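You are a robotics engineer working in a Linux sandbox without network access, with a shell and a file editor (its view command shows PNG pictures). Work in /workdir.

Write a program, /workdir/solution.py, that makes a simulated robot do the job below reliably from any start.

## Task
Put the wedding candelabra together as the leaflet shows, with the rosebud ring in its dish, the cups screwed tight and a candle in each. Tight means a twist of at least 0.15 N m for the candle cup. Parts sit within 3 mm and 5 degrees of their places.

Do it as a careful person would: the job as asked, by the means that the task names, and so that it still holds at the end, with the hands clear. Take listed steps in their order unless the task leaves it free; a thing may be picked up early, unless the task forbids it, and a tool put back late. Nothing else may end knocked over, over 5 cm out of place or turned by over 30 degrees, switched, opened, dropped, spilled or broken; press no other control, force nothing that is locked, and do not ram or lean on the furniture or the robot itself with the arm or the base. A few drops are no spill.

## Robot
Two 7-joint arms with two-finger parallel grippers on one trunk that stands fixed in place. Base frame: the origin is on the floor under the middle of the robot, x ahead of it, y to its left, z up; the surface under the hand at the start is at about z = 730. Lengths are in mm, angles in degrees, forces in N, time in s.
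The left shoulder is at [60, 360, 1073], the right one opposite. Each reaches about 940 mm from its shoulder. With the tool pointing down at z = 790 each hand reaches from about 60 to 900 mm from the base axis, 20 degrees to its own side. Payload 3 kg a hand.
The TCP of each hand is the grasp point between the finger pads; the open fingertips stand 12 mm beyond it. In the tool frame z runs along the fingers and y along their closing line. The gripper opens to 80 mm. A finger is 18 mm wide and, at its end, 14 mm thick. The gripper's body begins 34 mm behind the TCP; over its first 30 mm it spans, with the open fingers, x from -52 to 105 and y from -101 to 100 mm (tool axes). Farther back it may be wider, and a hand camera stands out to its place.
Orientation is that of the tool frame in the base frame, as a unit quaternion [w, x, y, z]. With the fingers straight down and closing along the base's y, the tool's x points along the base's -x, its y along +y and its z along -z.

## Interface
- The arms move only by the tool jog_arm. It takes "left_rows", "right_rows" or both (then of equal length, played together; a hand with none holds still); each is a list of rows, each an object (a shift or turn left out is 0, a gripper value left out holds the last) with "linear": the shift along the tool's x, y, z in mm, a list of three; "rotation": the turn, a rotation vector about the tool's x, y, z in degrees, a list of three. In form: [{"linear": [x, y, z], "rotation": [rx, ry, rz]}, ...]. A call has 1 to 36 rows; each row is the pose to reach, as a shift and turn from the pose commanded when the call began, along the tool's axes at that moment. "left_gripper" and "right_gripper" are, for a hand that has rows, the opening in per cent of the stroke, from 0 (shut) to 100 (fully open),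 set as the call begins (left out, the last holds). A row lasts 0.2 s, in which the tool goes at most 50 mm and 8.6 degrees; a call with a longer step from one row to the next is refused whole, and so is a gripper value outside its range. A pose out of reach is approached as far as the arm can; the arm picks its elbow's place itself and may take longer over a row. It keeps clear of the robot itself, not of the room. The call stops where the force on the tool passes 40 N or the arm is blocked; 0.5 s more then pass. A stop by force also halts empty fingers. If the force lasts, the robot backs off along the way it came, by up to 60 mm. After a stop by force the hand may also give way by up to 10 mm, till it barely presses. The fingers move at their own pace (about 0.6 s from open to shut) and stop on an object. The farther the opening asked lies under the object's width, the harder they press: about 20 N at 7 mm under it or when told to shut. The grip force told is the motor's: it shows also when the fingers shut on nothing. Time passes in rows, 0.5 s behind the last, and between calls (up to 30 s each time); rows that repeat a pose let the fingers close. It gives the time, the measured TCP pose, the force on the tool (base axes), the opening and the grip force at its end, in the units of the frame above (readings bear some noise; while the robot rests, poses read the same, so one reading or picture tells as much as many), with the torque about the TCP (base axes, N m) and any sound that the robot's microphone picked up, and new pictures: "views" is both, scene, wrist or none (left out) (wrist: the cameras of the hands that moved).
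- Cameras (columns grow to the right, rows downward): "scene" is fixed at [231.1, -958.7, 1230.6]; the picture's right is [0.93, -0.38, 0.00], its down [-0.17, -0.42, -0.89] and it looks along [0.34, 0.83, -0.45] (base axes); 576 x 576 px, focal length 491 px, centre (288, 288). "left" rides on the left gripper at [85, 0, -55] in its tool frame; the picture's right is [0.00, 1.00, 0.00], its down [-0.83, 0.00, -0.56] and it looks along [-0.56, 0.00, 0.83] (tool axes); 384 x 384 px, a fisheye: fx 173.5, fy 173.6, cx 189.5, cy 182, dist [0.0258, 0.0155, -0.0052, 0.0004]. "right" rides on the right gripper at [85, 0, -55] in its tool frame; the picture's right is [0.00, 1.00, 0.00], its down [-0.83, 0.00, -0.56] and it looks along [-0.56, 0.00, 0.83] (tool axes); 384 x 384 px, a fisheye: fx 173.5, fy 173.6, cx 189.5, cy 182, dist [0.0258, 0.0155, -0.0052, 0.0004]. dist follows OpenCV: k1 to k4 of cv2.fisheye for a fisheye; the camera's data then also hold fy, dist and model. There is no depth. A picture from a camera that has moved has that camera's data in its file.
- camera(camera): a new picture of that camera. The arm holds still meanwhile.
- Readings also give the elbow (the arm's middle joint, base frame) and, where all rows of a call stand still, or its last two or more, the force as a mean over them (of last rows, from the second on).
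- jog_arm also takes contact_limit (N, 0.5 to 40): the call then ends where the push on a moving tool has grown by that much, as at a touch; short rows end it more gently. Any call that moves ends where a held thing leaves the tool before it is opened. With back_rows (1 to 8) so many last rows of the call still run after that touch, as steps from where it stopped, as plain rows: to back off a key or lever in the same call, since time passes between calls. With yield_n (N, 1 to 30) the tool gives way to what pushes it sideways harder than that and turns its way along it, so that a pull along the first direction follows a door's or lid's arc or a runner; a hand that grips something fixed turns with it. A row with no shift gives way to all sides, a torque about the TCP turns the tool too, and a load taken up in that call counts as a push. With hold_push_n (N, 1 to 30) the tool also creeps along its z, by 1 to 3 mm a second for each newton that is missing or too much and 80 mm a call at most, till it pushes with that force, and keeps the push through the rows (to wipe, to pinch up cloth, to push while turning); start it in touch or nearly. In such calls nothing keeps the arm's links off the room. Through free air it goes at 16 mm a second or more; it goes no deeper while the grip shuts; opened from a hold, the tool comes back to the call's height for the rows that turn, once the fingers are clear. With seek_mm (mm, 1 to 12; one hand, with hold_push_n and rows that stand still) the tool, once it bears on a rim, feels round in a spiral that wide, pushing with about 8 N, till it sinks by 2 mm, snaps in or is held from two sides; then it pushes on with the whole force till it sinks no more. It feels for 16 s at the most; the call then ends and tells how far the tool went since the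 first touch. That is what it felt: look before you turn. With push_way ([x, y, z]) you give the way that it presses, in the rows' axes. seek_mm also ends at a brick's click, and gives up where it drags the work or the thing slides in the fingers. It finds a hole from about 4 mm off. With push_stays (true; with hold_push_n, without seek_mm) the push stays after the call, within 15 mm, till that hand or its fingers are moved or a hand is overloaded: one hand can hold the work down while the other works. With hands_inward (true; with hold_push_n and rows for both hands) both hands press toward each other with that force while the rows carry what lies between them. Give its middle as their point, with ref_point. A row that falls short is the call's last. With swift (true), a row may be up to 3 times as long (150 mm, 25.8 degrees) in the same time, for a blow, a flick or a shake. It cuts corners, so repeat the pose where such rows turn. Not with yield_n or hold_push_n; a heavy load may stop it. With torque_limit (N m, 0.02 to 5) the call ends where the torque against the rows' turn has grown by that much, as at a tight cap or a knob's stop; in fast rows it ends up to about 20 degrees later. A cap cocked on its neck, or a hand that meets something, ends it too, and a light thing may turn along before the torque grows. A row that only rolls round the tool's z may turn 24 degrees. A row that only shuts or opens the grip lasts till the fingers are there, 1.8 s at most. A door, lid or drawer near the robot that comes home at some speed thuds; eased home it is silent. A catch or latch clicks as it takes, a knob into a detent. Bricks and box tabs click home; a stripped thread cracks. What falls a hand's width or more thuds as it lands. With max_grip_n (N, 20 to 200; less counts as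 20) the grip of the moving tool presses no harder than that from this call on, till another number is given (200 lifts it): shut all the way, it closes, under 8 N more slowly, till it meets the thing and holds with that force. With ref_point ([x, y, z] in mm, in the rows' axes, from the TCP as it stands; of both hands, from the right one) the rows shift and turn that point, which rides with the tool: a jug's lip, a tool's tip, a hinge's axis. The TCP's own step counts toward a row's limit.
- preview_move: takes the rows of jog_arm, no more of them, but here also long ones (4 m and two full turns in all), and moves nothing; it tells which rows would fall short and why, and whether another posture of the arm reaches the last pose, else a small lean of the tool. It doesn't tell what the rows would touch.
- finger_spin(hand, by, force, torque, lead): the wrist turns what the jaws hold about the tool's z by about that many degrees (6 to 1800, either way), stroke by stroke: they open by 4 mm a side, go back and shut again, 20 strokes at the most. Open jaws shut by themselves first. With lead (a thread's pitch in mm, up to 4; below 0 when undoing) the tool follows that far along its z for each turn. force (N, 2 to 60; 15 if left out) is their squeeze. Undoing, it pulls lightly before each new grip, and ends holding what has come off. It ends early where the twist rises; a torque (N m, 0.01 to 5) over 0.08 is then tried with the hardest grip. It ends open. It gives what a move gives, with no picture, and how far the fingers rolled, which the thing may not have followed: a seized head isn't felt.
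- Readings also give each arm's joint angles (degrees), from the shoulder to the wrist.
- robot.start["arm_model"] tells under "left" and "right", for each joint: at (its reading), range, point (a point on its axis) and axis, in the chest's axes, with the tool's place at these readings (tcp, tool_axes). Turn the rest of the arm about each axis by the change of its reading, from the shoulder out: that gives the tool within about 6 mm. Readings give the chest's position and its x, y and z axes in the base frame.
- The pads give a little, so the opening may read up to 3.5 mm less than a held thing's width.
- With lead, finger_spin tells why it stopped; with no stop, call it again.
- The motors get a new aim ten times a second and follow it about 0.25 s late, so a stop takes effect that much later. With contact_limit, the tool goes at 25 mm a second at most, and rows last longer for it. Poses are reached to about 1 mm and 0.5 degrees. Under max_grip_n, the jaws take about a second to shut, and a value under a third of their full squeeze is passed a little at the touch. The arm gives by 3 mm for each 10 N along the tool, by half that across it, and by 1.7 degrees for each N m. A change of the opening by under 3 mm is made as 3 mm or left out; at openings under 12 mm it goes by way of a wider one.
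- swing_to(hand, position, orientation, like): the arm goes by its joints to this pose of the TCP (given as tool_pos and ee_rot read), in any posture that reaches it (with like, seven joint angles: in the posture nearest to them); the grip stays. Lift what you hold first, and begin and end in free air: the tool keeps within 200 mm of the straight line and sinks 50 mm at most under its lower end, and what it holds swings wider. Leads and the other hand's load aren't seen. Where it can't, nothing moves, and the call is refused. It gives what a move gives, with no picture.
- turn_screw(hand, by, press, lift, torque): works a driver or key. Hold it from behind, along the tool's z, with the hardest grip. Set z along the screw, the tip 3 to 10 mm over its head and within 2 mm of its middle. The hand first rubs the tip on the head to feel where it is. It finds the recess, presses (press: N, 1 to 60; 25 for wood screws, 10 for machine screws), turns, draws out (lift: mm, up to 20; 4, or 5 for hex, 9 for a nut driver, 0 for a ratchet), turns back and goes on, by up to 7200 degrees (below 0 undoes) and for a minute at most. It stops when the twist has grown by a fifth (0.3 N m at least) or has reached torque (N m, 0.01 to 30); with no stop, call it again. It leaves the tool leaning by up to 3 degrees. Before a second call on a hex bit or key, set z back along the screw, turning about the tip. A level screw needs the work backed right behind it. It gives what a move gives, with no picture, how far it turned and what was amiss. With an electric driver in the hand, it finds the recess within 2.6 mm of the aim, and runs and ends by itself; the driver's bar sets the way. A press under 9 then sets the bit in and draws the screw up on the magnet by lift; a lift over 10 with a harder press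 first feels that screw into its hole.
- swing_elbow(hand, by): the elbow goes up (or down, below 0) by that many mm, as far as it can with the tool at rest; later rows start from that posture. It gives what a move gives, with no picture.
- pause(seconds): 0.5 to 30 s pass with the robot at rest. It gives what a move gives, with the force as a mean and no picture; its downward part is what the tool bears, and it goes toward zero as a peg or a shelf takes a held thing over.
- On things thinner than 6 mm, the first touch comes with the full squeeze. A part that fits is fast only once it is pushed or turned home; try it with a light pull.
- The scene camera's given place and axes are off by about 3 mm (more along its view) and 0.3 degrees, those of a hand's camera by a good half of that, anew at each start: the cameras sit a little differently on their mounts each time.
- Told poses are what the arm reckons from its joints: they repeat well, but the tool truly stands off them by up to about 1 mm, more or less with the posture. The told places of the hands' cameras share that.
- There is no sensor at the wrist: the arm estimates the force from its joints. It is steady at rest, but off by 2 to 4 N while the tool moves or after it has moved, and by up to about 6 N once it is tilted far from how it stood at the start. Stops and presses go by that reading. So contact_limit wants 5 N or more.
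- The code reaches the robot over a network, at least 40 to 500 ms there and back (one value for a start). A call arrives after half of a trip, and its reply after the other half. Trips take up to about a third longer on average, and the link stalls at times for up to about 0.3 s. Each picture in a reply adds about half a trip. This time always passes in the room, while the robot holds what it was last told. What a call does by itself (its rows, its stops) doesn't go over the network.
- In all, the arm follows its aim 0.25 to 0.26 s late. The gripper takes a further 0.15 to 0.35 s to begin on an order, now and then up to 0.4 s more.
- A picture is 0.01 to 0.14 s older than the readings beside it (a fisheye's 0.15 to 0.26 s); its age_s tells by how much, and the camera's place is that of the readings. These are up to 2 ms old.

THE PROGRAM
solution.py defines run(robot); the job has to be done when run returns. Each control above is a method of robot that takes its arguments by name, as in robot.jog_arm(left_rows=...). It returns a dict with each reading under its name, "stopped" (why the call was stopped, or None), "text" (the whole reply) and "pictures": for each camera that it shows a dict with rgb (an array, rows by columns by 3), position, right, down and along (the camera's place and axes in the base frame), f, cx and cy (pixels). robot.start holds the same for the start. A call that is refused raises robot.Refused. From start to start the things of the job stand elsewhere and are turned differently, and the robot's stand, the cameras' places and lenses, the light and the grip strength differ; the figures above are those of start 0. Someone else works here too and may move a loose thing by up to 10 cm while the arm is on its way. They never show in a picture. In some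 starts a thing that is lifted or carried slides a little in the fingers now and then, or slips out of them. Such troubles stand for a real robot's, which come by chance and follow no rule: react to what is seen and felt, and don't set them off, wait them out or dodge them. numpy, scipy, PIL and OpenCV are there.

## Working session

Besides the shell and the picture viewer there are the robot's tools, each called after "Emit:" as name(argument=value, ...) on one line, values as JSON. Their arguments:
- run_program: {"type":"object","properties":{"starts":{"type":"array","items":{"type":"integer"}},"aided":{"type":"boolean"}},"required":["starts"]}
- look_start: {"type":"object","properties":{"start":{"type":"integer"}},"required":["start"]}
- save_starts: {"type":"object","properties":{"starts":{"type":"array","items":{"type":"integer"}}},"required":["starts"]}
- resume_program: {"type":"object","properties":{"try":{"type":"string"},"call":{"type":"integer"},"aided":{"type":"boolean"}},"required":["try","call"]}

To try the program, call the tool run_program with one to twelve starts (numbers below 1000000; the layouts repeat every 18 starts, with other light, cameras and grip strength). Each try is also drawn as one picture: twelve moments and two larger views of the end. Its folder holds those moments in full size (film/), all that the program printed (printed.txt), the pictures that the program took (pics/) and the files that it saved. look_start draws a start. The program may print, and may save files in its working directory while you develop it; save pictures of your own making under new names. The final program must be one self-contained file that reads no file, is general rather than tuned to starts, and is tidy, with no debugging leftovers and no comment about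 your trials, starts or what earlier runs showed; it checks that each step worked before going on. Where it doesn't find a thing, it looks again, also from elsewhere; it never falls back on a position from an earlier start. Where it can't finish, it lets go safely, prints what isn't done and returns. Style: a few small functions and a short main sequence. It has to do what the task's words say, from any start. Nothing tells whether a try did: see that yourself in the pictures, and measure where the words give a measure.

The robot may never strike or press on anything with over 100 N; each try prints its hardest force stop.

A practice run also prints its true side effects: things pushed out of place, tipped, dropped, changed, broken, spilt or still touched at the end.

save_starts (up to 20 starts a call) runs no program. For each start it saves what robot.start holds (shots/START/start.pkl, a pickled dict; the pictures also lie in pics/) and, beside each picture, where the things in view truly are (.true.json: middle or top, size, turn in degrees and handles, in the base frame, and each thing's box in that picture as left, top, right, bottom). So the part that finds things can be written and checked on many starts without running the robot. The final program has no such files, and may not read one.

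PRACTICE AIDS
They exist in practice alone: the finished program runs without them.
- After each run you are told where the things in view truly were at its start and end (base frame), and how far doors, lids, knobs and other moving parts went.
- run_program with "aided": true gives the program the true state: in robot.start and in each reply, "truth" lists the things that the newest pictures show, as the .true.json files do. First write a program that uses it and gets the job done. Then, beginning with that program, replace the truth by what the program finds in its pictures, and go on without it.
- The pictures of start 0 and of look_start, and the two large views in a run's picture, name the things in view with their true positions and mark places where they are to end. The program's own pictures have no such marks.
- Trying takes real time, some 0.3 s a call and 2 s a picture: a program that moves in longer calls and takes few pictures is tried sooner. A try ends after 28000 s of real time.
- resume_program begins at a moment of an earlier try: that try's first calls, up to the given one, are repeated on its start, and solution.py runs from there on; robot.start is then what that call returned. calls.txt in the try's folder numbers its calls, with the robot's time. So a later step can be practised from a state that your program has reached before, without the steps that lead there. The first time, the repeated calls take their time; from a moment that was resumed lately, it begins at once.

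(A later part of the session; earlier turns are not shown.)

Emit:
run_program(starts=[0,1,3,4,5,6,7,8,9,10,11,13], aided=true)

```text
start 0: the program ran to its end; ended at 552 s after 464 calls; force stops 0; side effects: none; picture: runs/021_start0/film.png
truly, at the start (base frame, mm): candelabra foot middle [436.0, -96.0, 789.0], turned -65.0 degrees; flower dish middle [634.0, 91.0, 738.0], turned -15.0 degrees; rosebud ring middle [740.0, -102.0, 742.0], turned 15.0 degrees; column sleeve middle [793.0, 179.0, 757.0], turned 163.0 degrees; candelabra arm bar middle [632.0, -409.0, 745.0], turned -4.0 degrees; drip pan middle [598.0, -222.0, 736.0], turned 60.0 degrees; taper candle middle [704.0, -204.0, 793.0], turned -94.0 degrees; drip pan middle [930.0, -388.0, 736.0], turned 155.0 degrees; taper candle middle [699.0, -269.0, 793.0], turned -94.0 degrees; drip pan middle [561.0, -512.0, 736.0], turned 44.0 degrees; taper candle middle [695.0, -334.0, 793.0], turned -94.0 degrees; candle cup middle [436.0, -304.0, 744.0], turned 159.0 degrees; candle cup middle [657.0, -488.0, 744.0], turned 37.0 degrees; candle cup middle [577.0, -32.0, 744.0], turned -108.0 degrees; leaflet middle [911.0, -103.0, 863.0], turned -89.0 degrees; candle rack middle [699.0, -269.0, 747.0], turned -94.0 degrees
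truly, at the end (base frame, mm): candelabra foot middle [408.0, -106.0, 789.0], turned -105.0 degrees; flower dish middle [408.0, -106.0, 770.0], turned -46.0 degrees; rosebud ring middle [408.0, -108.0, 777.0], turned -81.0 degrees; column sleeve middle [408.0, -106.0, 792.0], turned 107.0 degrees; candelabra arm bar middle [408.0, -106.0, 834.0], turned 76.0 degrees; drip pan middle [408.0, -106.0, 847.0], turned 136.0 degrees; taper candle middle [704.0, -202.0, 793.0], turned -94.0 degrees; drip pan middle [872.0, -449.0, 736.0], turned 159.0 degrees; taper candle middle [700.0, -267.0, 793.0], turned -94.0 degrees; drip pan middle [389.0, -182.0, 847.0], turned 94.0 degrees; taper candle middle [696.0, -332.0, 793.0], turned -96.0 degrees; candle cup middle [436.0, -304.0, 744.0], turned 159.0 degrees; candle cup middle [657.0, -488.0, 744.0], turned 37.0 degrees; candle cup middle [577.0, -32.0, 744.0], turned -108.0 degrees; table number middle [691.0, -732.0, 788.0], turned -90.0 degrees; candle rack middle [700.0, -267.0, 747.0], turned -94.0 degrees
Setback: the foot didn't come up: stopped in row 4 (left hand): the held thing left the tool; the commanded pose is now the measured one.
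Setback: the foot didn't come up: stopped in row 4 (left hand): the held thing left the tool; the commanded pose is now the measured one.
Setback: the right hand has no clear way.
Setback: the right hand has no clear way.
Setback: the right hand has no clear way.
Setback: the right hand has no clear way.
Setback: the right hand has no clear way.
Setback: the right hand has no clear way.
Setback: the right hand has no clear way.
Setback: the right hand has no clear way.
Not done: set on the pan, set on the cup, screw the cup tight, set on the cup, screw the cup tight, set on the cup, screw the cup tight, set on the candle, set on the candle, set on the candle.

start 1: the program ran to its end; ended at 1349 s after 641 calls; force stops 0; side effects: none; picture: runs/021_start1/film.png
truly, at the start (base frame, mm): candelabra foot middle [526.0, 37.0, 789.0], turned -145.0 degrees; flower dish middle [658.0, 230.0, 738.0], turned -4.0 degrees; rosebud ring middle [725.0, 85.0, 742.0], turned -158.0 degrees; column sleeve middle [783.0, 228.0, 757.0], turned 46.0 degrees; candelabra arm bar middle [570.0, -445.0, 745.0], turned -7.0 degrees; drip pan middle [578.0, -115.0, 736.0], turned 157.0 degrees; taper candle middle [762.0, -127.0, 793.0], turned -83.0 degrees; drip pan middle [410.0, -203.0, 736.0], turned 81.0 degrees; taper candle middle [770.0, -191.0, 793.0], turned -83.0 degrees; drip pan middle [410.0, -339.0, 736.0], turned -101.0 degrees; taper candle middle [779.0, -256.0, 793.0], turned -83.0 degrees; candle cup middle [600.0, -216.0, 744.0], turned -31.0 degrees; candle cup middle [887.0, -353.0, 744.0], turned 84.0 degrees; candle cup middle [625.0, -357.0, 744.0], turned -122.0 degrees; canopy pole middle [655.0, 390.0, 813.0], turned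 -90.0 degrees; candle rack middle [770.0, -191.0, 747.0], turned -83.0 degrees
truly, at the end (base frame, mm): candelabra foot middle [410.0, -1.0, 789.0], turned -144.0 degrees; flower dish middle [409.0, -1.0, 770.0], turned -31.0 degrees; rosebud ring middle [406.0, 0.0, 777.0], turned -101.0 degrees; column sleeve middle [409.0, -1.0, 792.0], turned 33.0 degrees; candelabra arm bar middle [410.0, -1.0, 834.0], turned 36.0 degrees; drip pan middle [410.0, -1.0, 847.0], turned 174.0 degrees; taper candle middle [473.0, 45.0, 913.0], turned 171.0 degrees; drip pan middle [346.0, -46.0, 847.0], turned 63.0 degrees; taper candle middle [346.0, -46.0, 913.0], turned -70.0 degrees; drip pan middle [472.0, 44.0, 847.0], turned -85.0 degrees; taper candle middle [409.0, -1.0, 913.0], turned -69.0 degrees; candle cup middle [410.0, -1.0, 861.0], turned -78.0 degrees; candle cup middle [473.0, 45.0, 861.0], turned 37.0 degrees; candle cup middle [346.0, -46.0, 861.0], turned -96.0 degrees; tealight holder middle [420.0, -700.0, 741.0], turned -90.0 degrees; walnut block middle [535.0, -742.0, 745.0], turned -90.0 degrees
Setback: the hand met something on its way to the pan.
Setback: the pan isn't where it was.
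Setback: the left hand has no clear way.
Setback: the cup didn't go onto its seat.
Setback: the right hand has no clear way.
Setback: the left hand has no clear way.
The candelabra is put together.

start 3: the program ran to its end; ended at 888 s after 531 calls; force stops 0; side effects: none; picture: runs/021_start3/film.png
truly, at the start (base frame, mm): candelabra foot middle [706.0, 124.0, 789.0], turned 145.0 degrees; flower dish middle [519.0, 354.0, 738.0], turned -174.0 degrees; rosebud ring middle [732.0, 319.0, 742.0], turned 118.0 degrees; column sleeve middle [473.0, 212.0, 757.0], turned 149.0 degrees; candelabra arm bar middle [598.0, -370.0, 745.0], turned -58.0 degrees; drip pan middle [641.0, -57.0, 736.0], turned -121.0 degrees; taper candle middle [764.0, -98.0, 793.0], turned -94.0 degrees; drip pan middle [385.0, -71.0, 736.0], turned 9.0 degrees; taper candle middle [760.0, -163.0, 793.0], turned -94.0 degrees; drip pan middle [852.0, -231.0, 736.0], turned 136.0 degrees; taper candle middle [756.0, -228.0, 793.0], turned -94.0 degrees; candle cup middle [528.0, 11.0, 744.0], turned 178.0 degrees; candle cup middle [487.0, 122.0, 744.0], turned 75.0 degrees; candle cup middle [632.0, -197.0, 744.0], turned 77.0 degrees; canopy pole middle [655.0, 490.0, 813.0], turned -90.0 degrees; canopy pole middle [715.0, 490.0, 813.0], turned -90.0 degrees
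truly, at the end (base frame, mm): candelabra foot middle [462.0, -242.0, 789.0], turned 90.0 degrees; flower dish middle [462.0, -241.0, 770.0], turned 101.0 degrees; rosebud ring middle [462.0, -242.0, 777.0], turned 87.0 degrees; column sleeve middle [462.0, -241.0, 792.0], turned 131.0 degrees; candelabra arm bar middle [462.0, -242.0, 834.0], turned -90.0 degrees; drip pan middle [462.0, -320.0, 847.0], turned -162.0 degrees; taper candle middle [764.0, -98.0, 793.0], turned -94.0 degrees; drip pan middle [463.0, -242.0, 847.0], turned 25.0 degrees; taper candle middle [760.0, -163.0, 793.0], turned -94.0 degrees; drip pan middle [461.0, -164.0, 847.0], turned 32.0 degrees; taper candle middle [756.0, -228.0, 793.0], turned -94.0 degrees; candle cup middle [595.0, -45.0, 745.0], turned -139.0 degrees; candle cup middle [487.0, 122.0, 744.0], turned 75.0 degrees; candle cup middle [632.0, -197.0, 744.0], turned 77.0 degrees; tealight holder middle [420.0, -600.0, 741.0], turned -90.0 degrees; pink potted plant middle [560.0, 552.0, 766.0], turned -90.0 degrees
Setback: the cup didn't go onto its seat.
Setback: the cup didn't go onto its seat.
Setback: the cup didn't go onto its seat.
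Setback: the cup didn't go onto its seat.
Setback: the cup isn't where it was.
Setback: the cup didn't go onto its seat.
Setback: the cup didn't go onto its seat.
Not done: set on the cup, screw the cup tight, set on the cup, screw the cup tight, set on the cup, screw the cup tight, set on the candle, set on the candle, set on the candle.

start 4: the program ran to its end; ended at 547 s after 393 calls; force stops 0; side effects: none; picture: runs/021_start4/film.png
truly, at the start (base frame, mm): candelabra foot middle [564.0, 10.0, 789.0], turned -87.0 degrees; flower dish middle [571.0, 163.0, 738.0], turned -109.0 degrees; rosebud ring middle [717.0, 142.0, 742.0], turned 34.0 degrees; column sleeve middle [594.0, 289.0, 757.0], turned 173.0 degrees; candelabra arm bar middle [633.0, -441.0, 745.0], turned 116.0 degrees; drip pan middle [877.0, -290.0, 736.0], turned -5.0 degrees; taper candle middle [667.0, -125.0, 793.0], turned -74.0 degrees; drip pan middle [439.0, -250.0, 736.0], turned 163.0 degrees; taper candle middle [685.0, -188.0, 793.0], turned -74.0 degrees; drip pan middle [576.0, -263.0, 736.0], turned 172.0 degrees; taper candle middle [703.0, -250.0, 793.0], turned -74.0 degrees; candle cup middle [744.0, 33.0, 744.0], turned -23.0 degrees; candle cup middle [452.0, 85.0, 744.0], turned 130.0 degrees; candle cup middle [480.0, -114.0, 744.0], turned -169.0 degrees; canopy pole middle [655.0, 390.0, 813.0], turned -90.0 degrees; yellow potted plant middle [560.0, 374.0, 766.0], turned -90.0 degrees
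truly, at the end (base frame, mm): candelabra foot middle [484.0, 287.0, 789.0], turned -103.0 degrees; flower dish middle [484.0, 287.0, 770.0], turned -109.0 degrees; rosebud ring middle [482.0, 288.0, 777.0], turned 156.0 degrees; column sleeve middle [484.0, 287.0, 792.0], turned 82.0 degrees; candelabra arm bar middle [484.0, 287.0, 834.0], turned 76.0 degrees; drip pan middle [487.0, -300.0, 736.0], turned 149.0 degrees; taper candle middle [667.0, -125.0, 793.0], turned -74.0 degrees; drip pan middle [466.0, 212.0, 847.0], turned -162.0 degrees; taper candle middle [685.0, -188.0, 793.0], turned -74.0 degrees; drip pan middle [485.0, 287.0, 847.0], turned -155.0 degrees; taper candle middle [703.0, -250.0, 793.0], turned -74.0 degrees; candle cup middle [744.0, 33.0, 744.0], turned -23.0 degrees; candle cup middle [452.0, 85.0, 744.0], turned 130.0 degrees; candle cup middle [480.0, -114.0, 744.0], turned -169.0 degrees; tealight holder middle [420.0, -700.0, 741.0], turned -90.0 degrees; pink potted plant middle [560.0, 452.0, 766.0], turned -90.0 degrees
Setback: the right hand has no clear way.
Setback: the left hand has no clear way.
Setback: the left hand has no clear way.
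Setback: the left hand has no clear way.
Setback: the left hand has no clear way.
Setback: the left hand has no clear way.
Setback: the left hand has no clear way.
Not done: set on the pan, set on the cup, screw the cup tight, set on the cup, screw the cup tight, set on the cup, screw the cup tight, set on the candle, set on the candle, set on the candle.

start 5: the program ran to its end; ended at 1056 s after 642 calls; force stops 0; side effects: none; picture: runs/021_start5/film.png
truly, at the start (base frame, mm): candelabra foot middle [592.0, 33.0, 789.0], turned -94.0 degrees; flower dish middle [609.0, 223.0, 738.0], turned -114.0 degrees; rosebud ring middle [744.0, 306.0, 742.0], turned 90.0 degrees; column sleeve middle [477.0, 284.0, 757.0], turned -5.0 degrees; candelabra arm bar middle [514.0, -293.0, 745.0], turned 178.0 degrees; drip pan middle [601.0, -145.0, 736.0], turned 62.0 degrees; taper candle middle [826.0, -89.0, 793.0], turned -93.0 degrees; drip pan middle [753.0, 115.0, 736.0], turned 48.0 degrees; taper candle middle [822.0, -154.0, 793.0], turned -93.0 degrees; drip pan middle [719.0, -154.0, 736.0], turned -173.0 degrees; taper candle middle [819.0, -219.0, 793.0], turned -93.0 degrees; candle cup middle [708.0, 18.0, 744.0], turned -87.0 degrees; candle cup middle [714.0, -86.0, 744.0], turned 161.0 degrees; candle cup middle [484.0, -22.0, 744.0], turned 21.0 degrees; canopy pole middle [705.0, 440.0, 813.0], turned -90.0 degrees; yellow potted plant middle [610.0, 424.0, 766.0], turned -90.0 degrees
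truly, at the end (base frame, mm): candelabra foot middle [429.0, 172.0, 789.0], turned -80.0 degrees; flower dish middle [429.0, 171.0, 770.0], turned 6.0 degrees; rosebud ring middle [428.0, 173.0, 777.0], turned 173.0 degrees; column sleeve middle [429.0, 171.0, 792.0], turned 2.0 degrees; candelabra arm bar middle [429.0, 171.0, 834.0], turned -170.0 degrees; drip pan middle [429.0, 171.0, 847.0], turned 167.0 degrees; taper candle middle [826.0, -89.0, 793.0], turned -93.0 degrees; drip pan middle [352.0, 159.0, 847.0], turned 127.0 degrees; taper candle middle [408.0, -33.0, 785.0], turned -25.0 degrees; drip pan middle [506.0, 184.0, 847.0], turned -138.0 degrees; taper candle middle [430.0, 172.0, 913.0], turned -35.0 degrees; candle cup middle [429.0, 172.0, 861.0], turned -107.0 degrees; candle cup middle [506.0, 184.0, 861.0], turned -68.0 degrees; candle cup middle [352.0, 158.0, 861.0], turned -179.0 degrees; tealight holder middle [470.0, -650.0, 741.0], turned -90.0 degrees; pink potted plant middle [610.0, 502.0, 766.0], turned -90.0 degrees
Setback: the right hand didn't get there: stopped in row 4 (right hand): the held thing left the tool; the commanded pose is now the measured one.
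Setback: the left hand has no clear way.
Setback: the right hand has no clear way.
Setback: the candle didn't go onto its seat.
Setback: the grip on the candle reads 0.0 mm.
Setback: the grip on the candle reads 0.0 mm.
Setback: the grip on the candle reads 0.0 mm.
Setback: the grip on the candle reads 0.0 mm.
Setback: the grip on the candle reads 0.0 mm.
Not done: set on the candle, set on the candle.

start 6: the program ran to its end; ended at 240 s after 221 calls; force stops 0; side effects: none; picture: runs/021_start6/film.png
truly, at the start (base frame, mm): candelabra foot middle [697.0, -76.0, 789.0], turned -177.0 degrees; flower dish middle [633.0, 140.0, 738.0], turned 53.0 degrees; rosebud ring middle [559.0, -13.0, 742.0], turned -103.0 degrees; column sleeve middle [791.0, 82.0, 757.0], turned -160.0 degrees; candelabra arm bar middle [628.0, -487.0, 745.0], turned -87.0 degrees; drip pan middle [560.0, -187.0, 736.0], turned -51.0 degrees; taper candle middle [809.0, -206.0, 793.0], turned -92.0 degrees; drip pan middle [422.0, -386.0, 736.0], turned 148.0 degrees; taper candle middle [807.0, -271.0, 793.0], turned -92.0 degrees; drip pan middle [777.0, -465.0, 736.0], turned 53.0 degrees; taper candle middle [805.0, -336.0, 793.0], turned -92.0 degrees; candle cup middle [616.0, -288.0, 744.0], turned -66.0 degrees; candle cup middle [676.0, -279.0, 744.0], turned -53.0 degrees; candle cup middle [717.0, -222.0, 744.0], turned -171.0 degrees; yellow potted plant middle [610.0, 324.0, 766.0], turned -90.0 degrees; canopy pole middle [705.0, 340.0, 813.0], turned -90.0 degrees
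truly, at the end (base frame, mm): candelabra foot middle [410.0, -44.0, 789.0], turned -180.0 degrees; flower dish middle [409.0, -44.0, 770.0], turned 55.0 degrees; rosebud ring middle [411.0, -45.0, 777.0], turned -147.0 degrees; column sleeve middle [791.0, 82.0, 757.0], turned -160.0 degrees; candelabra arm bar middle [628.0, -487.0, 745.0], turned -87.0 degrees; drip pan middle [560.0, -187.0, 736.0], turned -51.0 degrees; taper candle middle [809.0, -206.0, 793.0], turned -92.0 degrees; drip pan middle [422.0, -386.0, 736.0], turned 148.0 degrees; taper candle middle [807.0, -271.0, 793.0], turned -92.0 degrees; drip pan middle [777.0, -465.0, 736.0], turned 53.0 degrees; taper candle middle [805.0, -336.0, 793.0], turned -92.0 degrees; candle cup middle [616.0, -288.0, 744.0], turned -66.0 degrees; candle cup middle [676.0, -279.0, 744.0], turned -53.0 degrees; candle cup middle [717.0, -222.0, 744.0], turned -171.0 degrees; tealight holder middle [470.0, -750.0, 741.0], turned -90.0 degrees; walnut block middle [585.0, -792.0, 745.0], turned -90.0 degrees
Setback: the ring didn't go onto its seat.
Setback: the left hand has no clear way.
Setback: the left hand has no clear way.
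Setback: the left hand has no clear way.
Setback: the left hand has no clear way.
Setback: the left hand has no clear way.
Setback: the left hand has no clear way.
Setback: the left hand has no clear way.
Setback: the left hand has no clear way.
Not done: set on the sleeve, set on the bar, set on the pan, set on the pan, set on the pan, set on the cup, screw the cup tight, set on the cup, screw the cup tight, set on the cup, screw the cup tight, set on the candle, set on the candle, set on the candle.

start 7: the program ran to its end; ended at 520 s after 443 calls; force stops 0; side effects: none; picture: runs/021_start7/film.png
truly, at the start (base frame, mm): candelabra foot middle [492.0, -20.0, 789.0], turned 169.0 degrees; flower dish middle [544.0, 290.0, 738.0], turned 45.0 degrees; rosebud ring middle [709.0, 237.0, 742.0], turned -141.0 degrees; column sleeve middle [691.0, 88.0, 757.0], turned 57.0 degrees; candelabra arm bar middle [577.0, -369.0, 745.0], turned -14.0 degrees; drip pan middle [691.0, -37.0, 736.0], turned -180.0 degrees; taper candle middle [768.0, -117.0, 793.0], turned -97.0 degrees; drip pan middle [405.0, -188.0, 736.0], turned 26.0 degrees; taper candle middle [760.0, -182.0, 793.0], turned -97.0 degrees; drip pan middle [545.0, -169.0, 736.0], turned -66.0 degrees; taper candle middle [753.0, -246.0, 793.0], turned -97.0 degrees; candle cup middle [746.0, -315.0, 744.0], turned -111.0 degrees; candle cup middle [571.0, -279.0, 744.0], turned -129.0 degrees; candle cup middle [661.0, -135.0, 744.0], turned 50.0 degrees; leaflet middle [924.0, 35.0, 863.0], turned -90.0 degrees; canopy pole middle [655.0, 440.0, 813.0], turned -90.0 degrees
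truly, at the end (base frame, mm): candelabra foot middle [440.0, -3.0, 789.0], turned -166.0 degrees; flower dish middle [440.0, -3.0, 770.0], turned -13.0 degrees; rosebud ring middle [439.0, -3.0, 777.0], turned 77.0 degrees; column sleeve middle [440.0, -3.0, 792.0], turned 59.0 degrees; candelabra arm bar middle [440.0, -3.0, 834.0], turned 105.0 degrees; drip pan middle [420.0, 72.0, 847.0], turned 178.0 degrees; taper candle middle [768.0, -117.0, 793.0], turned -97.0 degrees; drip pan middle [440.0, -3.0, 847.0], turned 46.0 degrees; taper candle middle [760.0, -182.0, 793.0], turned -97.0 degrees; drip pan middle [460.0, -79.0, 847.0], turned -138.0 degrees; taper candle middle [753.0, -246.0, 793.0], turned -97.0 degrees; candle cup middle [746.0, -315.0, 744.0], turned -111.0 degrees; candle cup middle [440.0, -3.0, 865.0], turned 15.0 degrees; candle cup middle [661.0, -135.0, 744.0], turned 50.0 degrees; purple potted plant middle [560.0, 580.0, 766.0], turned -90.0 degrees; yellow potted plant middle [560.0, 424.0, 766.0], turned -90.0 degrees
Setback: the grip on the ring reads 40.0 mm.
Setback: the ring isn't where it was.
Setback: the right hand has no clear way.
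Setback: the right hand has no clear way.
Setback: the right hand has no clear way.
Setback: the right hand has no clear way.
Setback: the right hand has no clear way.
Setback: the right hand has no clear way.
Setback: the right hand has no clear way.
Setback: the right hand has no clear way.
Not done: screw the cup tight, set on the cup, screw the cup tight, set on the cup, screw the cup tight, set on the candle, set on the candle, set on the candle.

start 8: the program ran to its end; ended at 1231 s after 717 calls; force stops 0; side effects: none; picture: runs/021_start8/film.png
truly, at the start (base frame, mm): candelabra foot middle [751.0, -32.0, 789.0], turned -171.0 degrees; flower dish middle [656.0, 124.0, 738.0], turned 95.0 degrees; rosebud ring middle [775.0, 250.0, 742.0], turned 2.0 degrees; column sleeve middle [551.0, 270.0, 757.0], turned 99.0 degrees; candelabra arm bar middle [751.0, -460.0, 745.0], turned -59.0 degrees; drip pan middle [539.0, -35.0, 736.0], turned -154.0 degrees; taper candle middle [755.0, -159.0, 793.0], turned -86.0 degrees; drip pan middle [599.0, -263.0, 736.0], turned -162.0 degrees; taper candle middle [759.0, -224.0, 793.0], turned -86.0 degrees; drip pan middle [448.0, -251.0, 736.0], turned -160.0 degrees; taper candle middle [763.0, -289.0, 793.0], turned -86.0 degrees; candle cup middle [675.0, -152.0, 744.0], turned -116.0 degrees; candle cup middle [556.0, -193.0, 744.0], turned 70.0 degrees; candle cup middle [561.0, -405.0, 744.0], turned -103.0 degrees; canopy pole middle [705.0, 390.0, 813.0], turned -90.0 degrees; yellow potted plant middle [610.0, 374.0, 766.0], turned -90.0 degrees
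truly, at the end (base frame, mm): candelabra foot middle [400.0, 108.0, 789.0], turned -64.0 degrees; flower dish middle [400.0, 108.0, 770.0], turned -174.0 degrees; rosebud ring middle [397.0, 110.0, 777.0], turned 103.0 degrees; column sleeve middle [400.0, 108.0, 792.0], turned 94.0 degrees; candelabra arm bar middle [400.0, 108.0, 834.0], turned -64.0 degrees; drip pan middle [399.0, 108.0, 847.0], turned -138.0 degrees; taper candle middle [440.0, -160.0, 785.0], turned -39.0 degrees; drip pan middle [434.0, 39.0, 847.0], turned -139.0 degrees; taper candle middle [434.0, 39.0, 913.0], turned -33.0 degrees; drip pan middle [366.0, 178.0, 847.0], turned -143.0 degrees; taper candle middle [400.0, 109.0, 913.0], turned -34.0 degrees; candle cup middle [366.0, 178.0, 861.0], turned -5.0 degrees; candle cup middle [400.0, 108.0, 861.0], turned -2.0 degrees; candle cup middle [434.0, 38.0, 861.0], turned -31.0 degrees; tealight holder middle [470.0, -700.0, 741.0], turned -90.0 degrees; purple potted plant middle [610.0, 530.0, 766.0], turned -90.0 degrees
Setback: the pan didn't go onto its seat.
Setback: the pan didn't come up: stopped in row 4 (right hand): the held thing left the tool; the commanded pose is now the measured one.
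Setback: the candle didn't go onto its seat.
Setback: the candle isn't where it was.
Setback: the grip on the candle reads 0.0 mm.
Setback: the grip on the candle reads 0.0 mm.
Setback: the grip on the candle reads 0.0 mm.
Setback: the grip on the candle reads 0.0 mm.
Setback: the grip on the candle reads 0.0 mm.
Not done: set on the candle.

start 9: the program ran to its end; ended at 1115 s after 685 calls; force stops 0; side effects: none; picture: runs/021_start9/film.png
truly, at the start (base frame, mm): candelabra foot middle [613.0, 84.0, 789.0], turned 15.0 degrees; flower dish middle [616.0, 260.0, 738.0], turned -61.0 degrees; rosebud ring middle [757.0, 248.0, 742.0], turned -102.0 degrees; column sleeve middle [449.0, 163.0, 757.0], turned -47.0 degrees; candelabra arm bar middle [642.0, -398.0, 745.0], turned -92.0 degrees; drip pan middle [642.0, -249.0, 736.0], turned -38.0 degrees; taper candle middle [745.0, -65.0, 793.0], turned -90.0 degrees; drip pan middle [444.0, 51.0, 736.0], turned -36.0 degrees; taper candle middle [745.0, -130.0, 793.0], turned -90.0 degrees; drip pan middle [505.0, -44.0, 736.0], turned 79.0 degrees; taper candle middle [745.0, -195.0, 793.0], turned -90.0 degrees; candle cup middle [740.0, -267.0, 744.0], turned 20.0 degrees; candle cup middle [828.0, -179.0, 744.0], turned -52.0 degrees; candle cup middle [592.0, -76.0, 744.0], turned -31.0 degrees; tealight holder middle [420.0, -600.0, 741.0], turned -90.0 degrees; walnut block middle [535.0, -642.0, 745.0], turned -90.0 degrees
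truly, at the end (base frame, mm): candelabra foot middle [517.0, 34.0, 789.0], turned 47.0 degrees; flower dish middle [518.0, 34.0, 770.0], turned -179.0 degrees; rosebud ring middle [519.0, 36.0, 777.0], turned -31.0 degrees; column sleeve middle [517.0, 34.0, 792.0], turned -40.0 degrees; candelabra arm bar middle [517.0, 34.0, 834.0], turned -133.0 degrees; drip pan middle [518.0, 34.0, 847.0], turned -4.0 degrees; taper candle middle [745.0, -65.0, 793.0], turned -90.0 degrees; drip pan middle [465.0, -23.0, 847.0], turned -24.0 degrees; taper candle middle [745.0, -130.0, 793.0], turned -90.0 degrees; drip pan middle [570.0, 91.0, 847.0], turned 77.0 degrees; taper candle middle [745.0, -195.0, 793.0], turned -90.0 degrees; candle cup middle [517.0, 34.0, 861.0], turned 103.0 degrees; candle cup middle [828.0, -179.0, 744.0], turned -52.0 degrees; candle cup middle [464.0, -23.0, 864.0], turned -117.0 degrees; tealight holder middle [420.0, -600.0, 741.0], turned -90.0 degrees; pink potted plant middle [560.0, 552.0, 766.0], turned -90.0 degrees
Setback: the cup didn't go onto its seat.
Setback: the left hand has no clear way.
Setback: the cup didn't go onto its seat.
Setback: the right hand didn't get there: stopped in row 7 (right hand): the held thing left the tool; the commanded pose is now the measured one.
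Setback: no hand can bring the cup to its place.
Setback: no hand can bring the cup to its place.
Setback: no hand can bring the cup to its place.
Setback: no hand can bring the cup to its place.
Setback: no hand can bring the cup to its place.
Not done: set on the cup, screw the cup tight, set on the cup, screw the cup tight, set on the candle, set on the candle, set on the candle.

start 10: the program ran to its end; ended at 1017 s after 522 calls; force stops 0; side effects: none; picture: runs/021_start10/film.png
truly, at the start (base frame, mm): candelabra foot middle [730.0, -21.0, 789.0], turned -178.0 degrees; flower dish middle [726.0, 142.0, 738.0], turned -53.0 degrees; rosebud ring middle [830.0, 318.0, 742.0], turned 175.0 degrees; column sleeve middle [670.0, 307.0, 757.0], turned -18.0 degrees; candelabra arm bar middle [756.0, -425.0, 745.0], turned -177.0 degrees; drip pan middle [518.0, 37.0, 736.0], turned -7.0 degrees; taper candle middle [780.0, -161.0, 793.0], turned -70.0 degrees; drip pan middle [662.0, -200.0, 736.0], turned 35.0 degrees; taper candle middle [802.0, -222.0, 793.0], turned -70.0 degrees; drip pan middle [489.0, -92.0, 736.0], turned -12.0 degrees; taper candle middle [824.0, -284.0, 793.0], turned -70.0 degrees; candle cup middle [590.0, 103.0, 744.0], turned -107.0 degrees; candle cup middle [664.0, -303.0, 744.0], turned 25.0 degrees; candle cup middle [853.0, -16.0, 744.0], turned -14.0 degrees; tealight holder middle [520.0, -650.0, 741.0], turned -90.0 degrees; yellow potted plant middle [660.0, 424.0, 766.0], turned -90.0 degrees
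truly, at the end (base frame, mm): candelabra foot middle [484.0, 271.0, 789.0], turned -150.0 degrees; flower dish middle [484.0, 271.0, 770.0], turned 36.0 degrees; rosebud ring middle [484.0, 272.0, 777.0], turned -78.0 degrees; candelabra arm bar middle [483.0, 271.0, 834.0], turned -150.0 degrees; drip pan middle [416.0, 233.0, 847.0], turned -42.0 degrees; taper candle middle [483.0, 271.0, 913.0], turned -30.0 degrees; drip pan middle [483.0, 271.0, 847.0], turned 33.0 degrees; taper candle middle [415.0, 232.0, 913.0], turned -75.0 degrees; drip pan middle [551.0, 310.0, 847.0], turned 89.0 degrees; taper candle middle [551.0, 310.0, 913.0], turned 44.0 degrees; candle cup middle [484.0, 271.0, 861.0], turned 89.0 degrees; candle cup middle [416.0, 233.0, 861.0], turned -72.0 degrees; candle cup middle [551.0, 310.0, 861.0], turned -70.0 degrees; yellow potted plant middle [660.0, 424.0, 766.0], turned -90.0 degrees; purple potted plant middle [660.0, 580.0, 766.0], turned -90.0 degrees
Setback: the left hand has no clear way.
Setback: the right hand has no clear way.
The candelabra is put together.

start 11: the program ran to its end; ended at 250 s after 177 calls; force stops 0; side effects: none; picture: runs/021_start11/film.png
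truly, at the start (base frame, mm): candelabra foot middle [526.0, -103.0, 789.0], turned 179.0 degrees; flower dish middle [584.0, 125.0, 738.0], turned 109.0 degrees; rosebud ring middle [714.0, 125.0, 742.0], turned 1.0 degrees; column sleeve middle [660.0, 316.0, 757.0], turned 77.0 degrees; candelabra arm bar middle [706.0, -499.0, 745.0], turned -10.0 degrees; drip pan middle [466.0, 85.0, 736.0], turned -174.0 degrees; taper candle middle [692.0, -216.0, 793.0], turned -82.0 degrees; drip pan middle [746.0, -102.0, 736.0], turned -98.0 degrees; taper candle middle [701.0, -280.0, 793.0], turned -82.0 degrees; drip pan middle [373.0, -314.0, 736.0], turned 19.0 degrees; taper candle middle [711.0, -344.0, 793.0], turned -82.0 degrees; candle cup middle [652.0, -63.0, 744.0], turned 17.0 degrees; candle cup middle [570.0, -268.0, 744.0], turned 123.0 degrees; candle cup middle [680.0, 3.0, 744.0], turned 74.0 degrees; candle rack middle [701.0, -280.0, 747.0], turned -82.0 degrees; yellow potted plant middle [560.0, 374.0, 766.0], turned -90.0 degrees
truly, at the end (base frame, mm): candelabra foot middle [407.0, -105.0, 789.0], turned 164.0 degrees; flower dish middle [407.0, -105.0, 770.0], turned 111.0 degrees; rosebud ring middle [407.0, -107.0, 777.0], turned -45.0 degrees; column sleeve middle [660.0, 316.0, 757.0], turned 77.0 degrees; candelabra arm bar middle [706.0, -499.0, 745.0], turned -10.0 degrees; drip pan middle [466.0, 85.0, 736.0], turned -174.0 degrees; taper candle middle [692.0, -216.0, 793.0], turned -82.0 degrees; drip pan middle [746.0, -102.0, 736.0], turned -98.0 degrees; taper candle middle [701.0, -280.0, 793.0], turned -82.0 degrees; drip pan middle [373.0, -314.0, 736.0], turned 19.0 degrees; taper candle middle [711.0, -344.0, 793.0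], turned -82.0 degrees; candle cup middle [652.0, -63.0, 744.0], turned 17.0 degrees; candle cup middle [570.0, -268.0, 744.0], turned 123.0 degrees; candle cup middle [680.0, 3.0, 744.0], turned 74.0 degrees; tealight holder middle [420.0, -700.0, 741.0], turned -90.0 degrees; walnut block middle [535.0, -742.0, 745.0], turned -90.0 degrees
Setback: the left hand has no clear way.
Setback: the left hand has no clear way.
Setback: the left hand has no clear way.
Setback: the left hand has no clear way.
Setback: the left hand has no clear way.
Setback: the left hand has no clear way.
Setback: the left hand has no clear way.
Setback: the left hand has no clear way.
Not done: set on the sleeve, set on the bar, set on the pan, set on the pan, set on the pan, set on the cup, screw the cup tight, set on the cup, screw the cup tight, set on the cup, screw the cup tight, set on the candle, set on the candle, set on the candle.

start 13: the program ran to its end; ended at 1070 s after 562 calls; force stops 0; side effects: none; picture: runs/021_start13/film.png
truly, at the start (base frame, mm): candelabra foot middle [560.0, -3.0, 789.0], turned 54.0 degrees; flower dish middle [640.0, 173.0, 738.0], turned 102.0 degrees; rosebud ring middle [786.0, 230.0, 742.0], turned -151.0 degrees; column sleeve middle [600.0, 294.0, 757.0], turned 41.0 degrees; candelabra arm bar middle [714.0, -384.0, 745.0], turned -178.0 degrees; drip pan middle [767.0, 114.0, 736.0], turned 137.0 degrees; taper candle middle [815.0, -122.0, 793.0], turned -87.0 degrees; drip pan middle [409.0, -147.0, 736.0], turned -63.0 degrees; taper candle middle [818.0, -187.0, 793.0], turned -87.0 degrees; drip pan middle [700.0, -121.0, 736.0], turned -130.0 degrees; taper candle middle [821.0, -252.0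, 793.0], turned -87.0 degrees; candle cup middle [725.0, 15.0, 744.0], turned -97.0 degrees; candle cup middle [402.0, -16.0, 744.0], turned -125.0 degrees; candle cup middle [597.0, -300.0, 744.0], turned -167.0 degrees; yellow potted plant middle [610.0, 424.0, 766.0], turned -90.0 degrees; canopy pole middle [705.0, 440.0, 813.0], turned -90.0 degrees
truly, at the end (base frame, mm): candelabra foot middle [467.0, 158.0, 789.0], turned 91.0 degrees; flower dish middle [467.0, 158.0, 770.0], turned 133.0 degrees; rosebud ring middle [466.0, 159.0, 777.0], turned -59.0 degrees; column sleeve middle [467.0, 158.0, 792.0], turned 16.0 degrees; candelabra arm bar middle [467.0, 158.0, 834.0], turned -179.0 degrees; drip pan middle [544.0, 160.0, 847.0], turned -101.0 degrees; taper candle middle [545.0, 160.0, 913.0], turned 122.0 degrees; drip pan middle [388.0, 157.0, 847.0], turned 11.0 degrees; taper candle middle [388.0, 157.0, 913.0], turned -14.0 degrees; drip pan middle [466.0, 159.0, 847.0], turned 6.0 degrees; taper candle middle [466.0, 158.0, 913.0], turned -44.0 degrees; candle cup middle [389.0, 157.0, 861.0], turned -101.0 degrees; candle cup middle [545.0, 160.0, 861.0], turned -76.0 degrees; candle cup middle [467.0, 158.0, 861.0], turned -39.0 degrees; tealight holder middle [470.0, -650.0, 741.0], turned -90.0 degrees; purple potted plant middle [610.0, 580.0, 766.0], turned -90.0 degrees
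Setback: the cup didn't go onto its seat.
Setback: the cup isn't where it was.
The candelabra is put together.
```

```bash
cd /workdir; for s in 0 1 4 5 6 7 9 10 11; do echo "== $s"; grep -h -B3 "no clear way" runs/021_start$s/log.txt | grep -v "^--" | cut -c1-210 | awk '!seen[substr($0,index($0,"]"))]++' | head -9; done
```

```text
== 0
[420 546]     PREVIEW right hand would fall short: row 31 (row 31: joint 2, 7 at its end (1 is at the shoulder); short by 10.0 mm and 153.0 degrees; another posture of the arm reaches the last pose)
[421 546]     PREVIEW right hand would fall short: row 32 (row 32: joint 2, 7 at its end (1 is at the shoulder); short by 8.0 mm and 154.0 degrees; another posture of the arm reaches the last pose)
[422 546]     PREVIEW right hand would fall short: row 34 (row 34: joint 4, 7 at its end (1 is at the shoulder); short by 9.0 mm and 216.0 degrees; another posture of the arm reaches the last pose)
[422 546] MISHAP the right hand has no clear way
== 1
[275 472]     PREVIEW left hand would fall short: row 26, 27, 28, 29, 30 (row 26: joint 7 at its end (1 is at the shoulder); short by 9.0 mm and 90.0 degrees; another posture of the arm reaches the last pose)
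[277 472] MISHAP the left hand has no clear way
[358 620]     PREVIEW right hand would fall short: row 33 (row 33: joint 7 at its end (1 is at the shoulder); short by 4.0 mm and 92.0 degrees; another posture of the arm reaches the last pose)
[360 620] MISHAP the right hand has no clear way
[488 1009]     PREVIEW left hand would fall short: row 27 (row 27: joint 2, 7 at its end (1 is at the shoulder); short by 1.0 mm and 13.0 degrees; another posture of the arm reaches the last pose)
== 4
[269 386]     PREVIEW right hand would fall short: row 18, 19, 20, 21, 22, 23, 24, 25, 26, 27 (row 18: joint 5, 6 at its end (1 is at the shoulder); short by 9.0 mm and 102.0 degrees; another posture of the arm
[270 386]     PREVIEW right hand would fall short: row 18, 19, 20, 21, 22, 23, 24, 25, 26, 27, 28, 29, 30, 31 (row 18: joint 5, 6 at its end (1 is at the shoulder); short by 8.0 mm and 82.0 degrees; another pos
[271 386]     PREVIEW right hand would fall short: row 18, 19, 20, 21, 22, 23, 24, 25, 26, 27, 28, 29, 30, 31 (row 18: joint 5, 6 at its end (1 is at the shoulder); short by 7.0 mm and 77.0 degrees; another pos
[271 386] MISHAP the right hand has no clear way
[285 409]     PREVIEW left hand would fall short: row 26, 27, 28, 29, 30, 31 (row 26: joint 7 at its end (1 is at the shoulder); short by 8.0 mm and 83.0 degrees; another posture of the arm reaches the last pos
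[287 409] MISHAP the left hand has no clear way
[291 409]     PREVIEW left hand would fall short: row 26, 27, 28, 29, 30, 31, 32, 33, 34, 35 (row 26: joint 7 at its end (1 is at the shoulder); short by 6.0 mm and 69.0 degrees; another posture of the arm reac
[308 430]     PREVIEW left hand would fall short: row 15, 16, 17, 18, 19 (row 15: joint 7 at its end (1 is at the shoulder); short by 8.0 mm and 64.0 degrees; another posture of the arm reaches the last pose)
[333 463]     PREVIEW left hand would fall short: row 14, 15, 16, 17, 18, 19 (row 14: joint 7 at its end (1 is at the shoulder); short by 7.0 mm and 64.0 degrees; another posture of the arm reaches the last pos
== 5
[402 557]     PREVIEW left hand would fall short: row 26 (row 26: joint 7 at its end (1 is at the shoulder); short by 2.0 mm and 61.0 degrees; another posture of the arm reaches the last pose)
[404 557] MISHAP the left hand has no clear way
[537 886]     PREVIEW right hand would fall short: row 15, 16, 17, 18, 19, 20 (row 15: joint 7 at its end (1 is at the shoulder); short by 3.0 mm and 24.0 degrees; another posture of the arm reaches the last po
[538 886]     PREVIEW right hand would fall short: row 15, 16, 19, 20 (row 15: joint 7 at its end (1 is at the shoulder); short by 1.0 mm and 8.0 degrees; another posture of the arm reaches the last pose)
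[539 886]     PREVIEW right hand would fall short: row 19, 20 (row 19: joint 2, 7 at its end (1 is at the shoulder); short by 36.0 mm and 5.0 degrees; another posture of the arm reaches the last pose)
[539 886] MISHAP the right hand has no clear way
== 6
[177 235]     PREVIEW left hand would fall short: row 26 (row 26: joint 2, 7 at its end (1 is at the shoulder); short by 11.0 mm and 132.0 degrees; another posture of the arm reaches the last pose)
[179 235] MISHAP the left hand has no clear way
== 7
[399 515]     PREVIEW right hand would fall short: row 26, 27 (row 26: joint 2, 7 at its end (1 is at the shoulder); short by 9.0 mm and 136.0 degrees; another posture of the arm reaches the last pose)
[401 515] MISHAP the right hand has no clear way
== 9
[332 499]     PREVIEW left hand would fall short: row 26, 27, 28, 29, 30, 31, 32 (row 26: joint 2, 7 at its end (1 is at the shoulder); short by 5.0 mm and 55.0 degrees; another posture of the arm reaches the l
[334 499] MISHAP the left hand has no clear way
== 10
[371 717]     PREVIEW left hand would fall short: row 32, 33, 34 (row 32: joint 6 at its end (1 is at the shoulder); short by 18.0 mm and 0.0 degrees; another posture of the arm reaches the last pose)
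[372 717]     PREVIEW left hand would fall short: row 26, 27, 28, 29, 30, 31, 32, 33, 34 (row 26: joint 7 at its end (1 is at the shoulder); short by 4.0 mm and 55.0 degrees; another posture of the arm reaches 
[373 717]     PREVIEW left hand would fall short: row 26, 27, 28, 29, 30, 31, 32, 33, 34, 35 (row 26: joint 7 at its end (1 is at the shoulder); short by 4.0 mm and 51.0 degrees; another posture of the arm reac
[373 717] MISHAP the left hand has no clear way
[520 1014]     PREVIEW right hand would fall short: row 26, 27, 28, 29, 30, 31, 32, 33 (row 26: joint 2, 7 at its end (1 is at the shoulder); short by 12.0 mm and 153.0 degrees; another posture of the arm reach
[522 1014] MISHAP the right hand has no clear way
== 11
[133 231]     PREVIEW left hand would fall short: row 26 (row 26: joint 2, 7 at its end (1 is at the shoulder); short by 11.0 mm and 131.0 degrees; another posture of the arm reaches the last pose)
[135 231] MISHAP the left hand has no clear way
```

```bash
cd /workdir; for s in 3 13; do echo "== $s"; grep -h -B14 -A1 "MISHAP the cup didn't go" runs/021_start$s/log.txt | grep -v "^--" | sed 's/stopped in row [0-9]* ([a-z]* hand): //; s/the force on the tool changed.*/CONTACT/; s/the [a-z]* tool went since the first touch/went/' | cut -c1-190 | head -36; done
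```

```text
== 3
[304 451]     jog_arm right ['contact_limit'] [536.6, 9.2, 746.2] F [-0.9, 2.7, 0.6] w 43.7 []
[307 455]   held 0.58 ERR cup [ 3.5 -0.5  1. ] tilt 90 yaw -111.0 w 28.3 [  31.   39.    5.  106.   13.   45. -136.]
[307 455]   took 28.3 [  31.   39.    5.  106.   13.   45. -136.]
[311 462]   base 0.90 [-1.7  0.1  0. ] yaw 91.0 ERR foot [ 0.7 -0.9  0.5] tilt 0 yaw 91.0 ERR pan [0.3 0.  0. ] tilt 0 yaw 32.0
[315 466]   held 0.63 ERR cup [ 0.4 -1.   2.9] tilt 1 yaw 3.0 w 28.3 [ 30.  46. -23.  93.  19. 120.  -3.]
[318 470]     jog_arm right ['contact_limit'] [472.9, -237.8, 872.9] F [-0.5, 1.5, 0.1] w 28.1 ['CONTACT
[319 476]     jog_arm right ['seek_mm'] [472.9, -237.9, 872.9] F [0.9, 3.6, -2.1] w 28.1 ['went: [0.0, -0.1, 0.0]', 'it sank and bears again, or is held from two sides; the commanded pose is
[320 477]     jog_arm right ['contact_limit'] [472.9, -237.9, 872.9] F [0.5, 1.9, -2.3] w 28.1 ['CONTACT
[321 484]     jog_arm right ['seek_mm'] [472.9, -237.9, 872.9] F [1.0, 4.5, -1.4] w 28.1 ['went: [0.0, 0.0, 0.0]', 'it sank and bears again, or is held from two sides; the commanded pose is 
[322 485]     jog_arm right ['contact_limit'] [472.9, -237.9, 872.9] F [1.0, 3.0, -1.5] w 28.1 ['CONTACT
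[323 491]     jog_arm right ['seek_mm'] [472.9, -237.9, 872.8] F [0.0, 3.8, -1.9] w 28.1 ['went: [0.0, 0.0, 0.0]', 'it sank and bears again, or is held from two sides; the commanded pose is 
[324 492]     jog_arm right ['contact_limit'] [472.9, -237.9, 872.8] F [0.0, 2.8, -2.3] w 28.1 ['CONTACT
[325 499]     jog_arm right ['seek_mm'] [472.9, -237.9, 872.8] F [-1.0, 4.3, -1.4] w 28.1 ['went: [0.0, 0.0, 0.0]', 'it sank and bears again, or is held from two sides; the commanded pose is
[325 499]   LOWERED cup False [0.  0.  2.3]
[326 500] MISHAP the cup didn't go onto its seat
[332 511]     jog_arm right ['contact_limit'] [605.3, -49.2, 746.1] F [-0.1, 2.1, 1.1] w 28.1 ['CONTACT
[342 523]     jog_arm right ['contact_limit'] [604.3, -49.7, 746.1] F [-0.9, 1.7, 1.1] w 44.2 []
[345 526]   held 0.56 ERR cup [ 1.5 -1.   1.3] tilt 90 yaw -138.0 w 27.6 [  20.   40.    8.  105.   15.   39. -117.]
[345 526]   took 27.6 [  20.   40.    8.  105.   15.   39. -117.]
[349 532]   base 0.92 [-1.7 -1.   0. ] yaw 90.5 ERR foot [-0.  -1.   0.5] tilt 0 yaw 91.0 ERR pan [ 0.2 -1.   0. ] tilt 0 yaw 33.0
[353 537]   held 0.70 ERR cup [ 0.5 -0.5  1.2] tilt 0 yaw 13.0 w 27.6 [ 26.  45. -18.  93.  17. 120.  -0.]
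[356 541]     jog_arm right ['contact_limit'] [471.0, -238.8, 873.1] F [0.0, 2.5, -0.6] w 27.6 ['CONTACT
[357 558]     jog_arm right ['seek_mm'] [469.9, -238.9, 873.1] F [12.0, 2.5, 5.0] w 27.6 ['went: [-1.0, -0.2, 0.3]']
[358 559]     jog_arm right ['contact_limit'] [470.8, -238.8, 872.7] F [1.0, 0.8, -2.7] w 27.6 ['CONTACT
[359 565]     jog_arm right ['seek_mm'] [470.8, -238.8, 872.7] F [-2.6, 1.2, -0.1] w 27.6 ['went: [0.0, 0.0, 0.0]', 'it sank and bears again, or is held from two sides; the commanded pose is
[360 566]     jog_arm right ['contact_limit'] [470.8, -238.8, 872.7] F [-1.4, 1.0, -1.6] w 27.6 ['CONTACT
[361 572]     jog_arm right ['seek_mm'] [470.8, -238.8, 872.7] F [-2.1, 1.1, 0.3] w 27.6 ['went: [0.0, 0.0, 0.0]', 'it sank and bears again, or is held from two sides; the commanded pose is 
[362 573]     jog_arm right ['contact_limit'] [470.8, -238.8, 872.7] F [-0.3, 1.2, -1.8] w 27.6 ['CONTACT
[363 579]     jog_arm right ['seek_mm'] [470.9, -238.8, 872.7] F [-1.7, 2.0, -1.0] w 27.6 ['went: [0.0, 0.0, 0.0]', 'it sank and bears again, or is held from two sides; the commanded pose is
[363 579]   LOWERED cup False [-0.1  0.1  1.6]
[364 580] MISHAP the cup didn't go onto its seat
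[370 591]     jog_arm right ['contact_limit'] [605.5, -49.0, 745.5] F [0.1, 1.9, 0.2] w 27.6 ['CONTACT
[380 603]     jog_arm right ['contact_limit'] [608.5, -46.8, 746.3] F [-0.5, 2.6, 1.1] w 43.4 []
[383 606]   held 0.49 ERR cup [ 1.6 -1.3  0.2] tilt 90 yaw -138.0 w 27.8 [  17.   41.   11.  104.   11.   39. -114.]
[383 606]   took 27.8 [  17.   41.   11.  104.   11.   39. -114.]
[387 613]   base 0.87 [-0.9 -0.3  0. ] yaw 91.1 ERR foot [ 1.1 -0.2  0.5] tilt 0 yaw 91.0 ERR pan [ 0.5 -0.2  0. ] tilt 0 yaw 33.0
== 13
[292 386]     jog_arm right ['contact_limit'] [603.8, -297.8, 747.1] F [-0.4, -2.1, -0.4] w 44.0 []
[295 390]   held 0.72 ERR cup [ 1.5 -0.1  0.1] tilt 90 yaw -83.0 w 28.5 [-19.  47.  30.  99. -25.  72.  10.]
[295 390]   took 28.5 [-19.  47.  30.  99. -25.  72.  10.]
[298 394]   base 0.97 [-3.1  1.3  0. ] yaw 0.5 ERR foot [-2.4  1.3  0.5] tilt 0 yaw 91.0 ERR pan [-2.4  1.  -0. ] tilt 0 yaw -102.0
[302 398]   held 0.64 ERR cup [-0.   0.7  1.6] tilt 0 yaw -59.0 w 28.5 [-23.  86.  75. 111. -33.  34. -72.]
[305 402]     jog_arm right ['contact_limit'] [455.0, 163.1, 873.9] F [1.3, -5.6, -1.9] w 28.5 ['CONTACT
[306 407]     jog_arm right ['seek_mm'] [455.7, 163.5, 872.5] F [-1.8, -4.8, 1.4] w 28.5 ['went: [0.7, 0.4, 0.0]', 'it sank and bears again, or is held from two sides; the commanded pose is 
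[307 409]     jog_arm right ['contact_limit'] [455.9, 163.2, 872.5] F [-1.5, -3.2, 1.9] w 28.5 ['CONTACT
[308 415]     jog_arm right ['seek_mm'] [455.6, 162.6, 872.3] F [-1.1, -1.5, 0.6] w 28.5 ['went: [-0.2, -0.9, 0.1]', 'it sank and bears again, or is held from two sides; the commanded pose i
[309 416]     jog_arm right ['contact_limit'] [455.7, 162.6, 872.3] F [0.8, 1.3, -0.3] w 28.5 ['CONTACT
[310 433]     jog_arm right ['seek_mm'] [456.0, 162.9, 872.3] F [-5.9, 0.6, 8.6] w 28.5 ['went: [0.3, 0.2, 0.0]']
[311 434]     jog_arm right ['contact_limit'] [455.9, 162.9, 872.3] F [-0.6, -0.3, -0.2] w 28.5 ['CONTACT
[312 439]     jog_arm right ['seek_mm'] [455.7, 163.8, 872.5] F [-0.3, -2.0, 0.9] w 28.5 ['went: [-0.2, 0.7, 0.1]', 'it sank and bears again, or is held from two sides; the commanded pose is
[312 439]   LOWERED cup False [ 2.7 -0.2  1.6]
[313 440] MISHAP the cup didn't go onto its seat
[319 450]     jog_arm right ['contact_limit'] [502.3, -163.0, 746.4] F [0.9, -2.0, -0.1] w 28.5 ['CONTACT
```

```bash
cd /workdir; grep -h "held [0-9]" runs/021_start*/log.txt | python3 -c "
import sys,re,collections,numpy as np
D=collections.defaultdict(list)
for l in sys.stdin:
    m=re.search(r'held (\S+) ERR (\w+) \[(.*?)\] tilt (\d+)',l)
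    if m: D[m[2]].append([float(m[1])]+list(map(float,m[3].split()))+[float(m[4])])
for k,v in D.items():
    v=np.array(v); e=np.linalg.norm(v[:,1:4],axis=1); print(k,len(v),'err pct50/90',np.percentile(e,[50,90]).round(1),'big:',[(tuple(x[1:4]),x[4]) for x in v[e>2.6]].__repr__().replace('np.float64','').replace('(','').replace(')',''))
"
```

```text
foot 12 err pct50/90 [1.9 2.7] big: [1.5, -1.4, 2.5, 1.0, 0.2, 1.7, 2.1, 0.0]
dish 24 err pct50/90 [1.1 2.4] big: [2.8, -0.7, 0.2, 2.0, 0.9, -2.3, -0.9, 1.0]
ring 26 err pct50/90 [1.6 2.3] big: []
sleeve 20 err pct50/90 [1.2 2.1] big: [0.9, -2.9, -0.1, 1.0, -1.9, -2.8, -0.6, 0.0]
bar 20 err pct50/90 [1.  2.6] big: [-2.3, -0.7, -1.0, 0.0, -2.3, 0.7, 1.1, 0.0]
pan 63 err pct50/90 [1.1 2. ] big: [-1.3, -1.0, 6.7, 0.0]
cup 60 err pct50/90 [1.1 2.2] big: [-2.4, 1.0, -0.1, 90.0, 3.5, -0.5, 1.0, 90.0, 0.4, -1.0, 2.9, 1.0, 1.4, -2.2, 0.3, 90.0, -3.0, -0.4, -0.8, 90.0]
candle 28 err pct50/90 [1.1 3. ] big: [1.1, -0.8, 5.2, 0.0, -0.8, -0.5, 13.9, 1.0, -0.6, -0.5, 14.6, 1.0]
```

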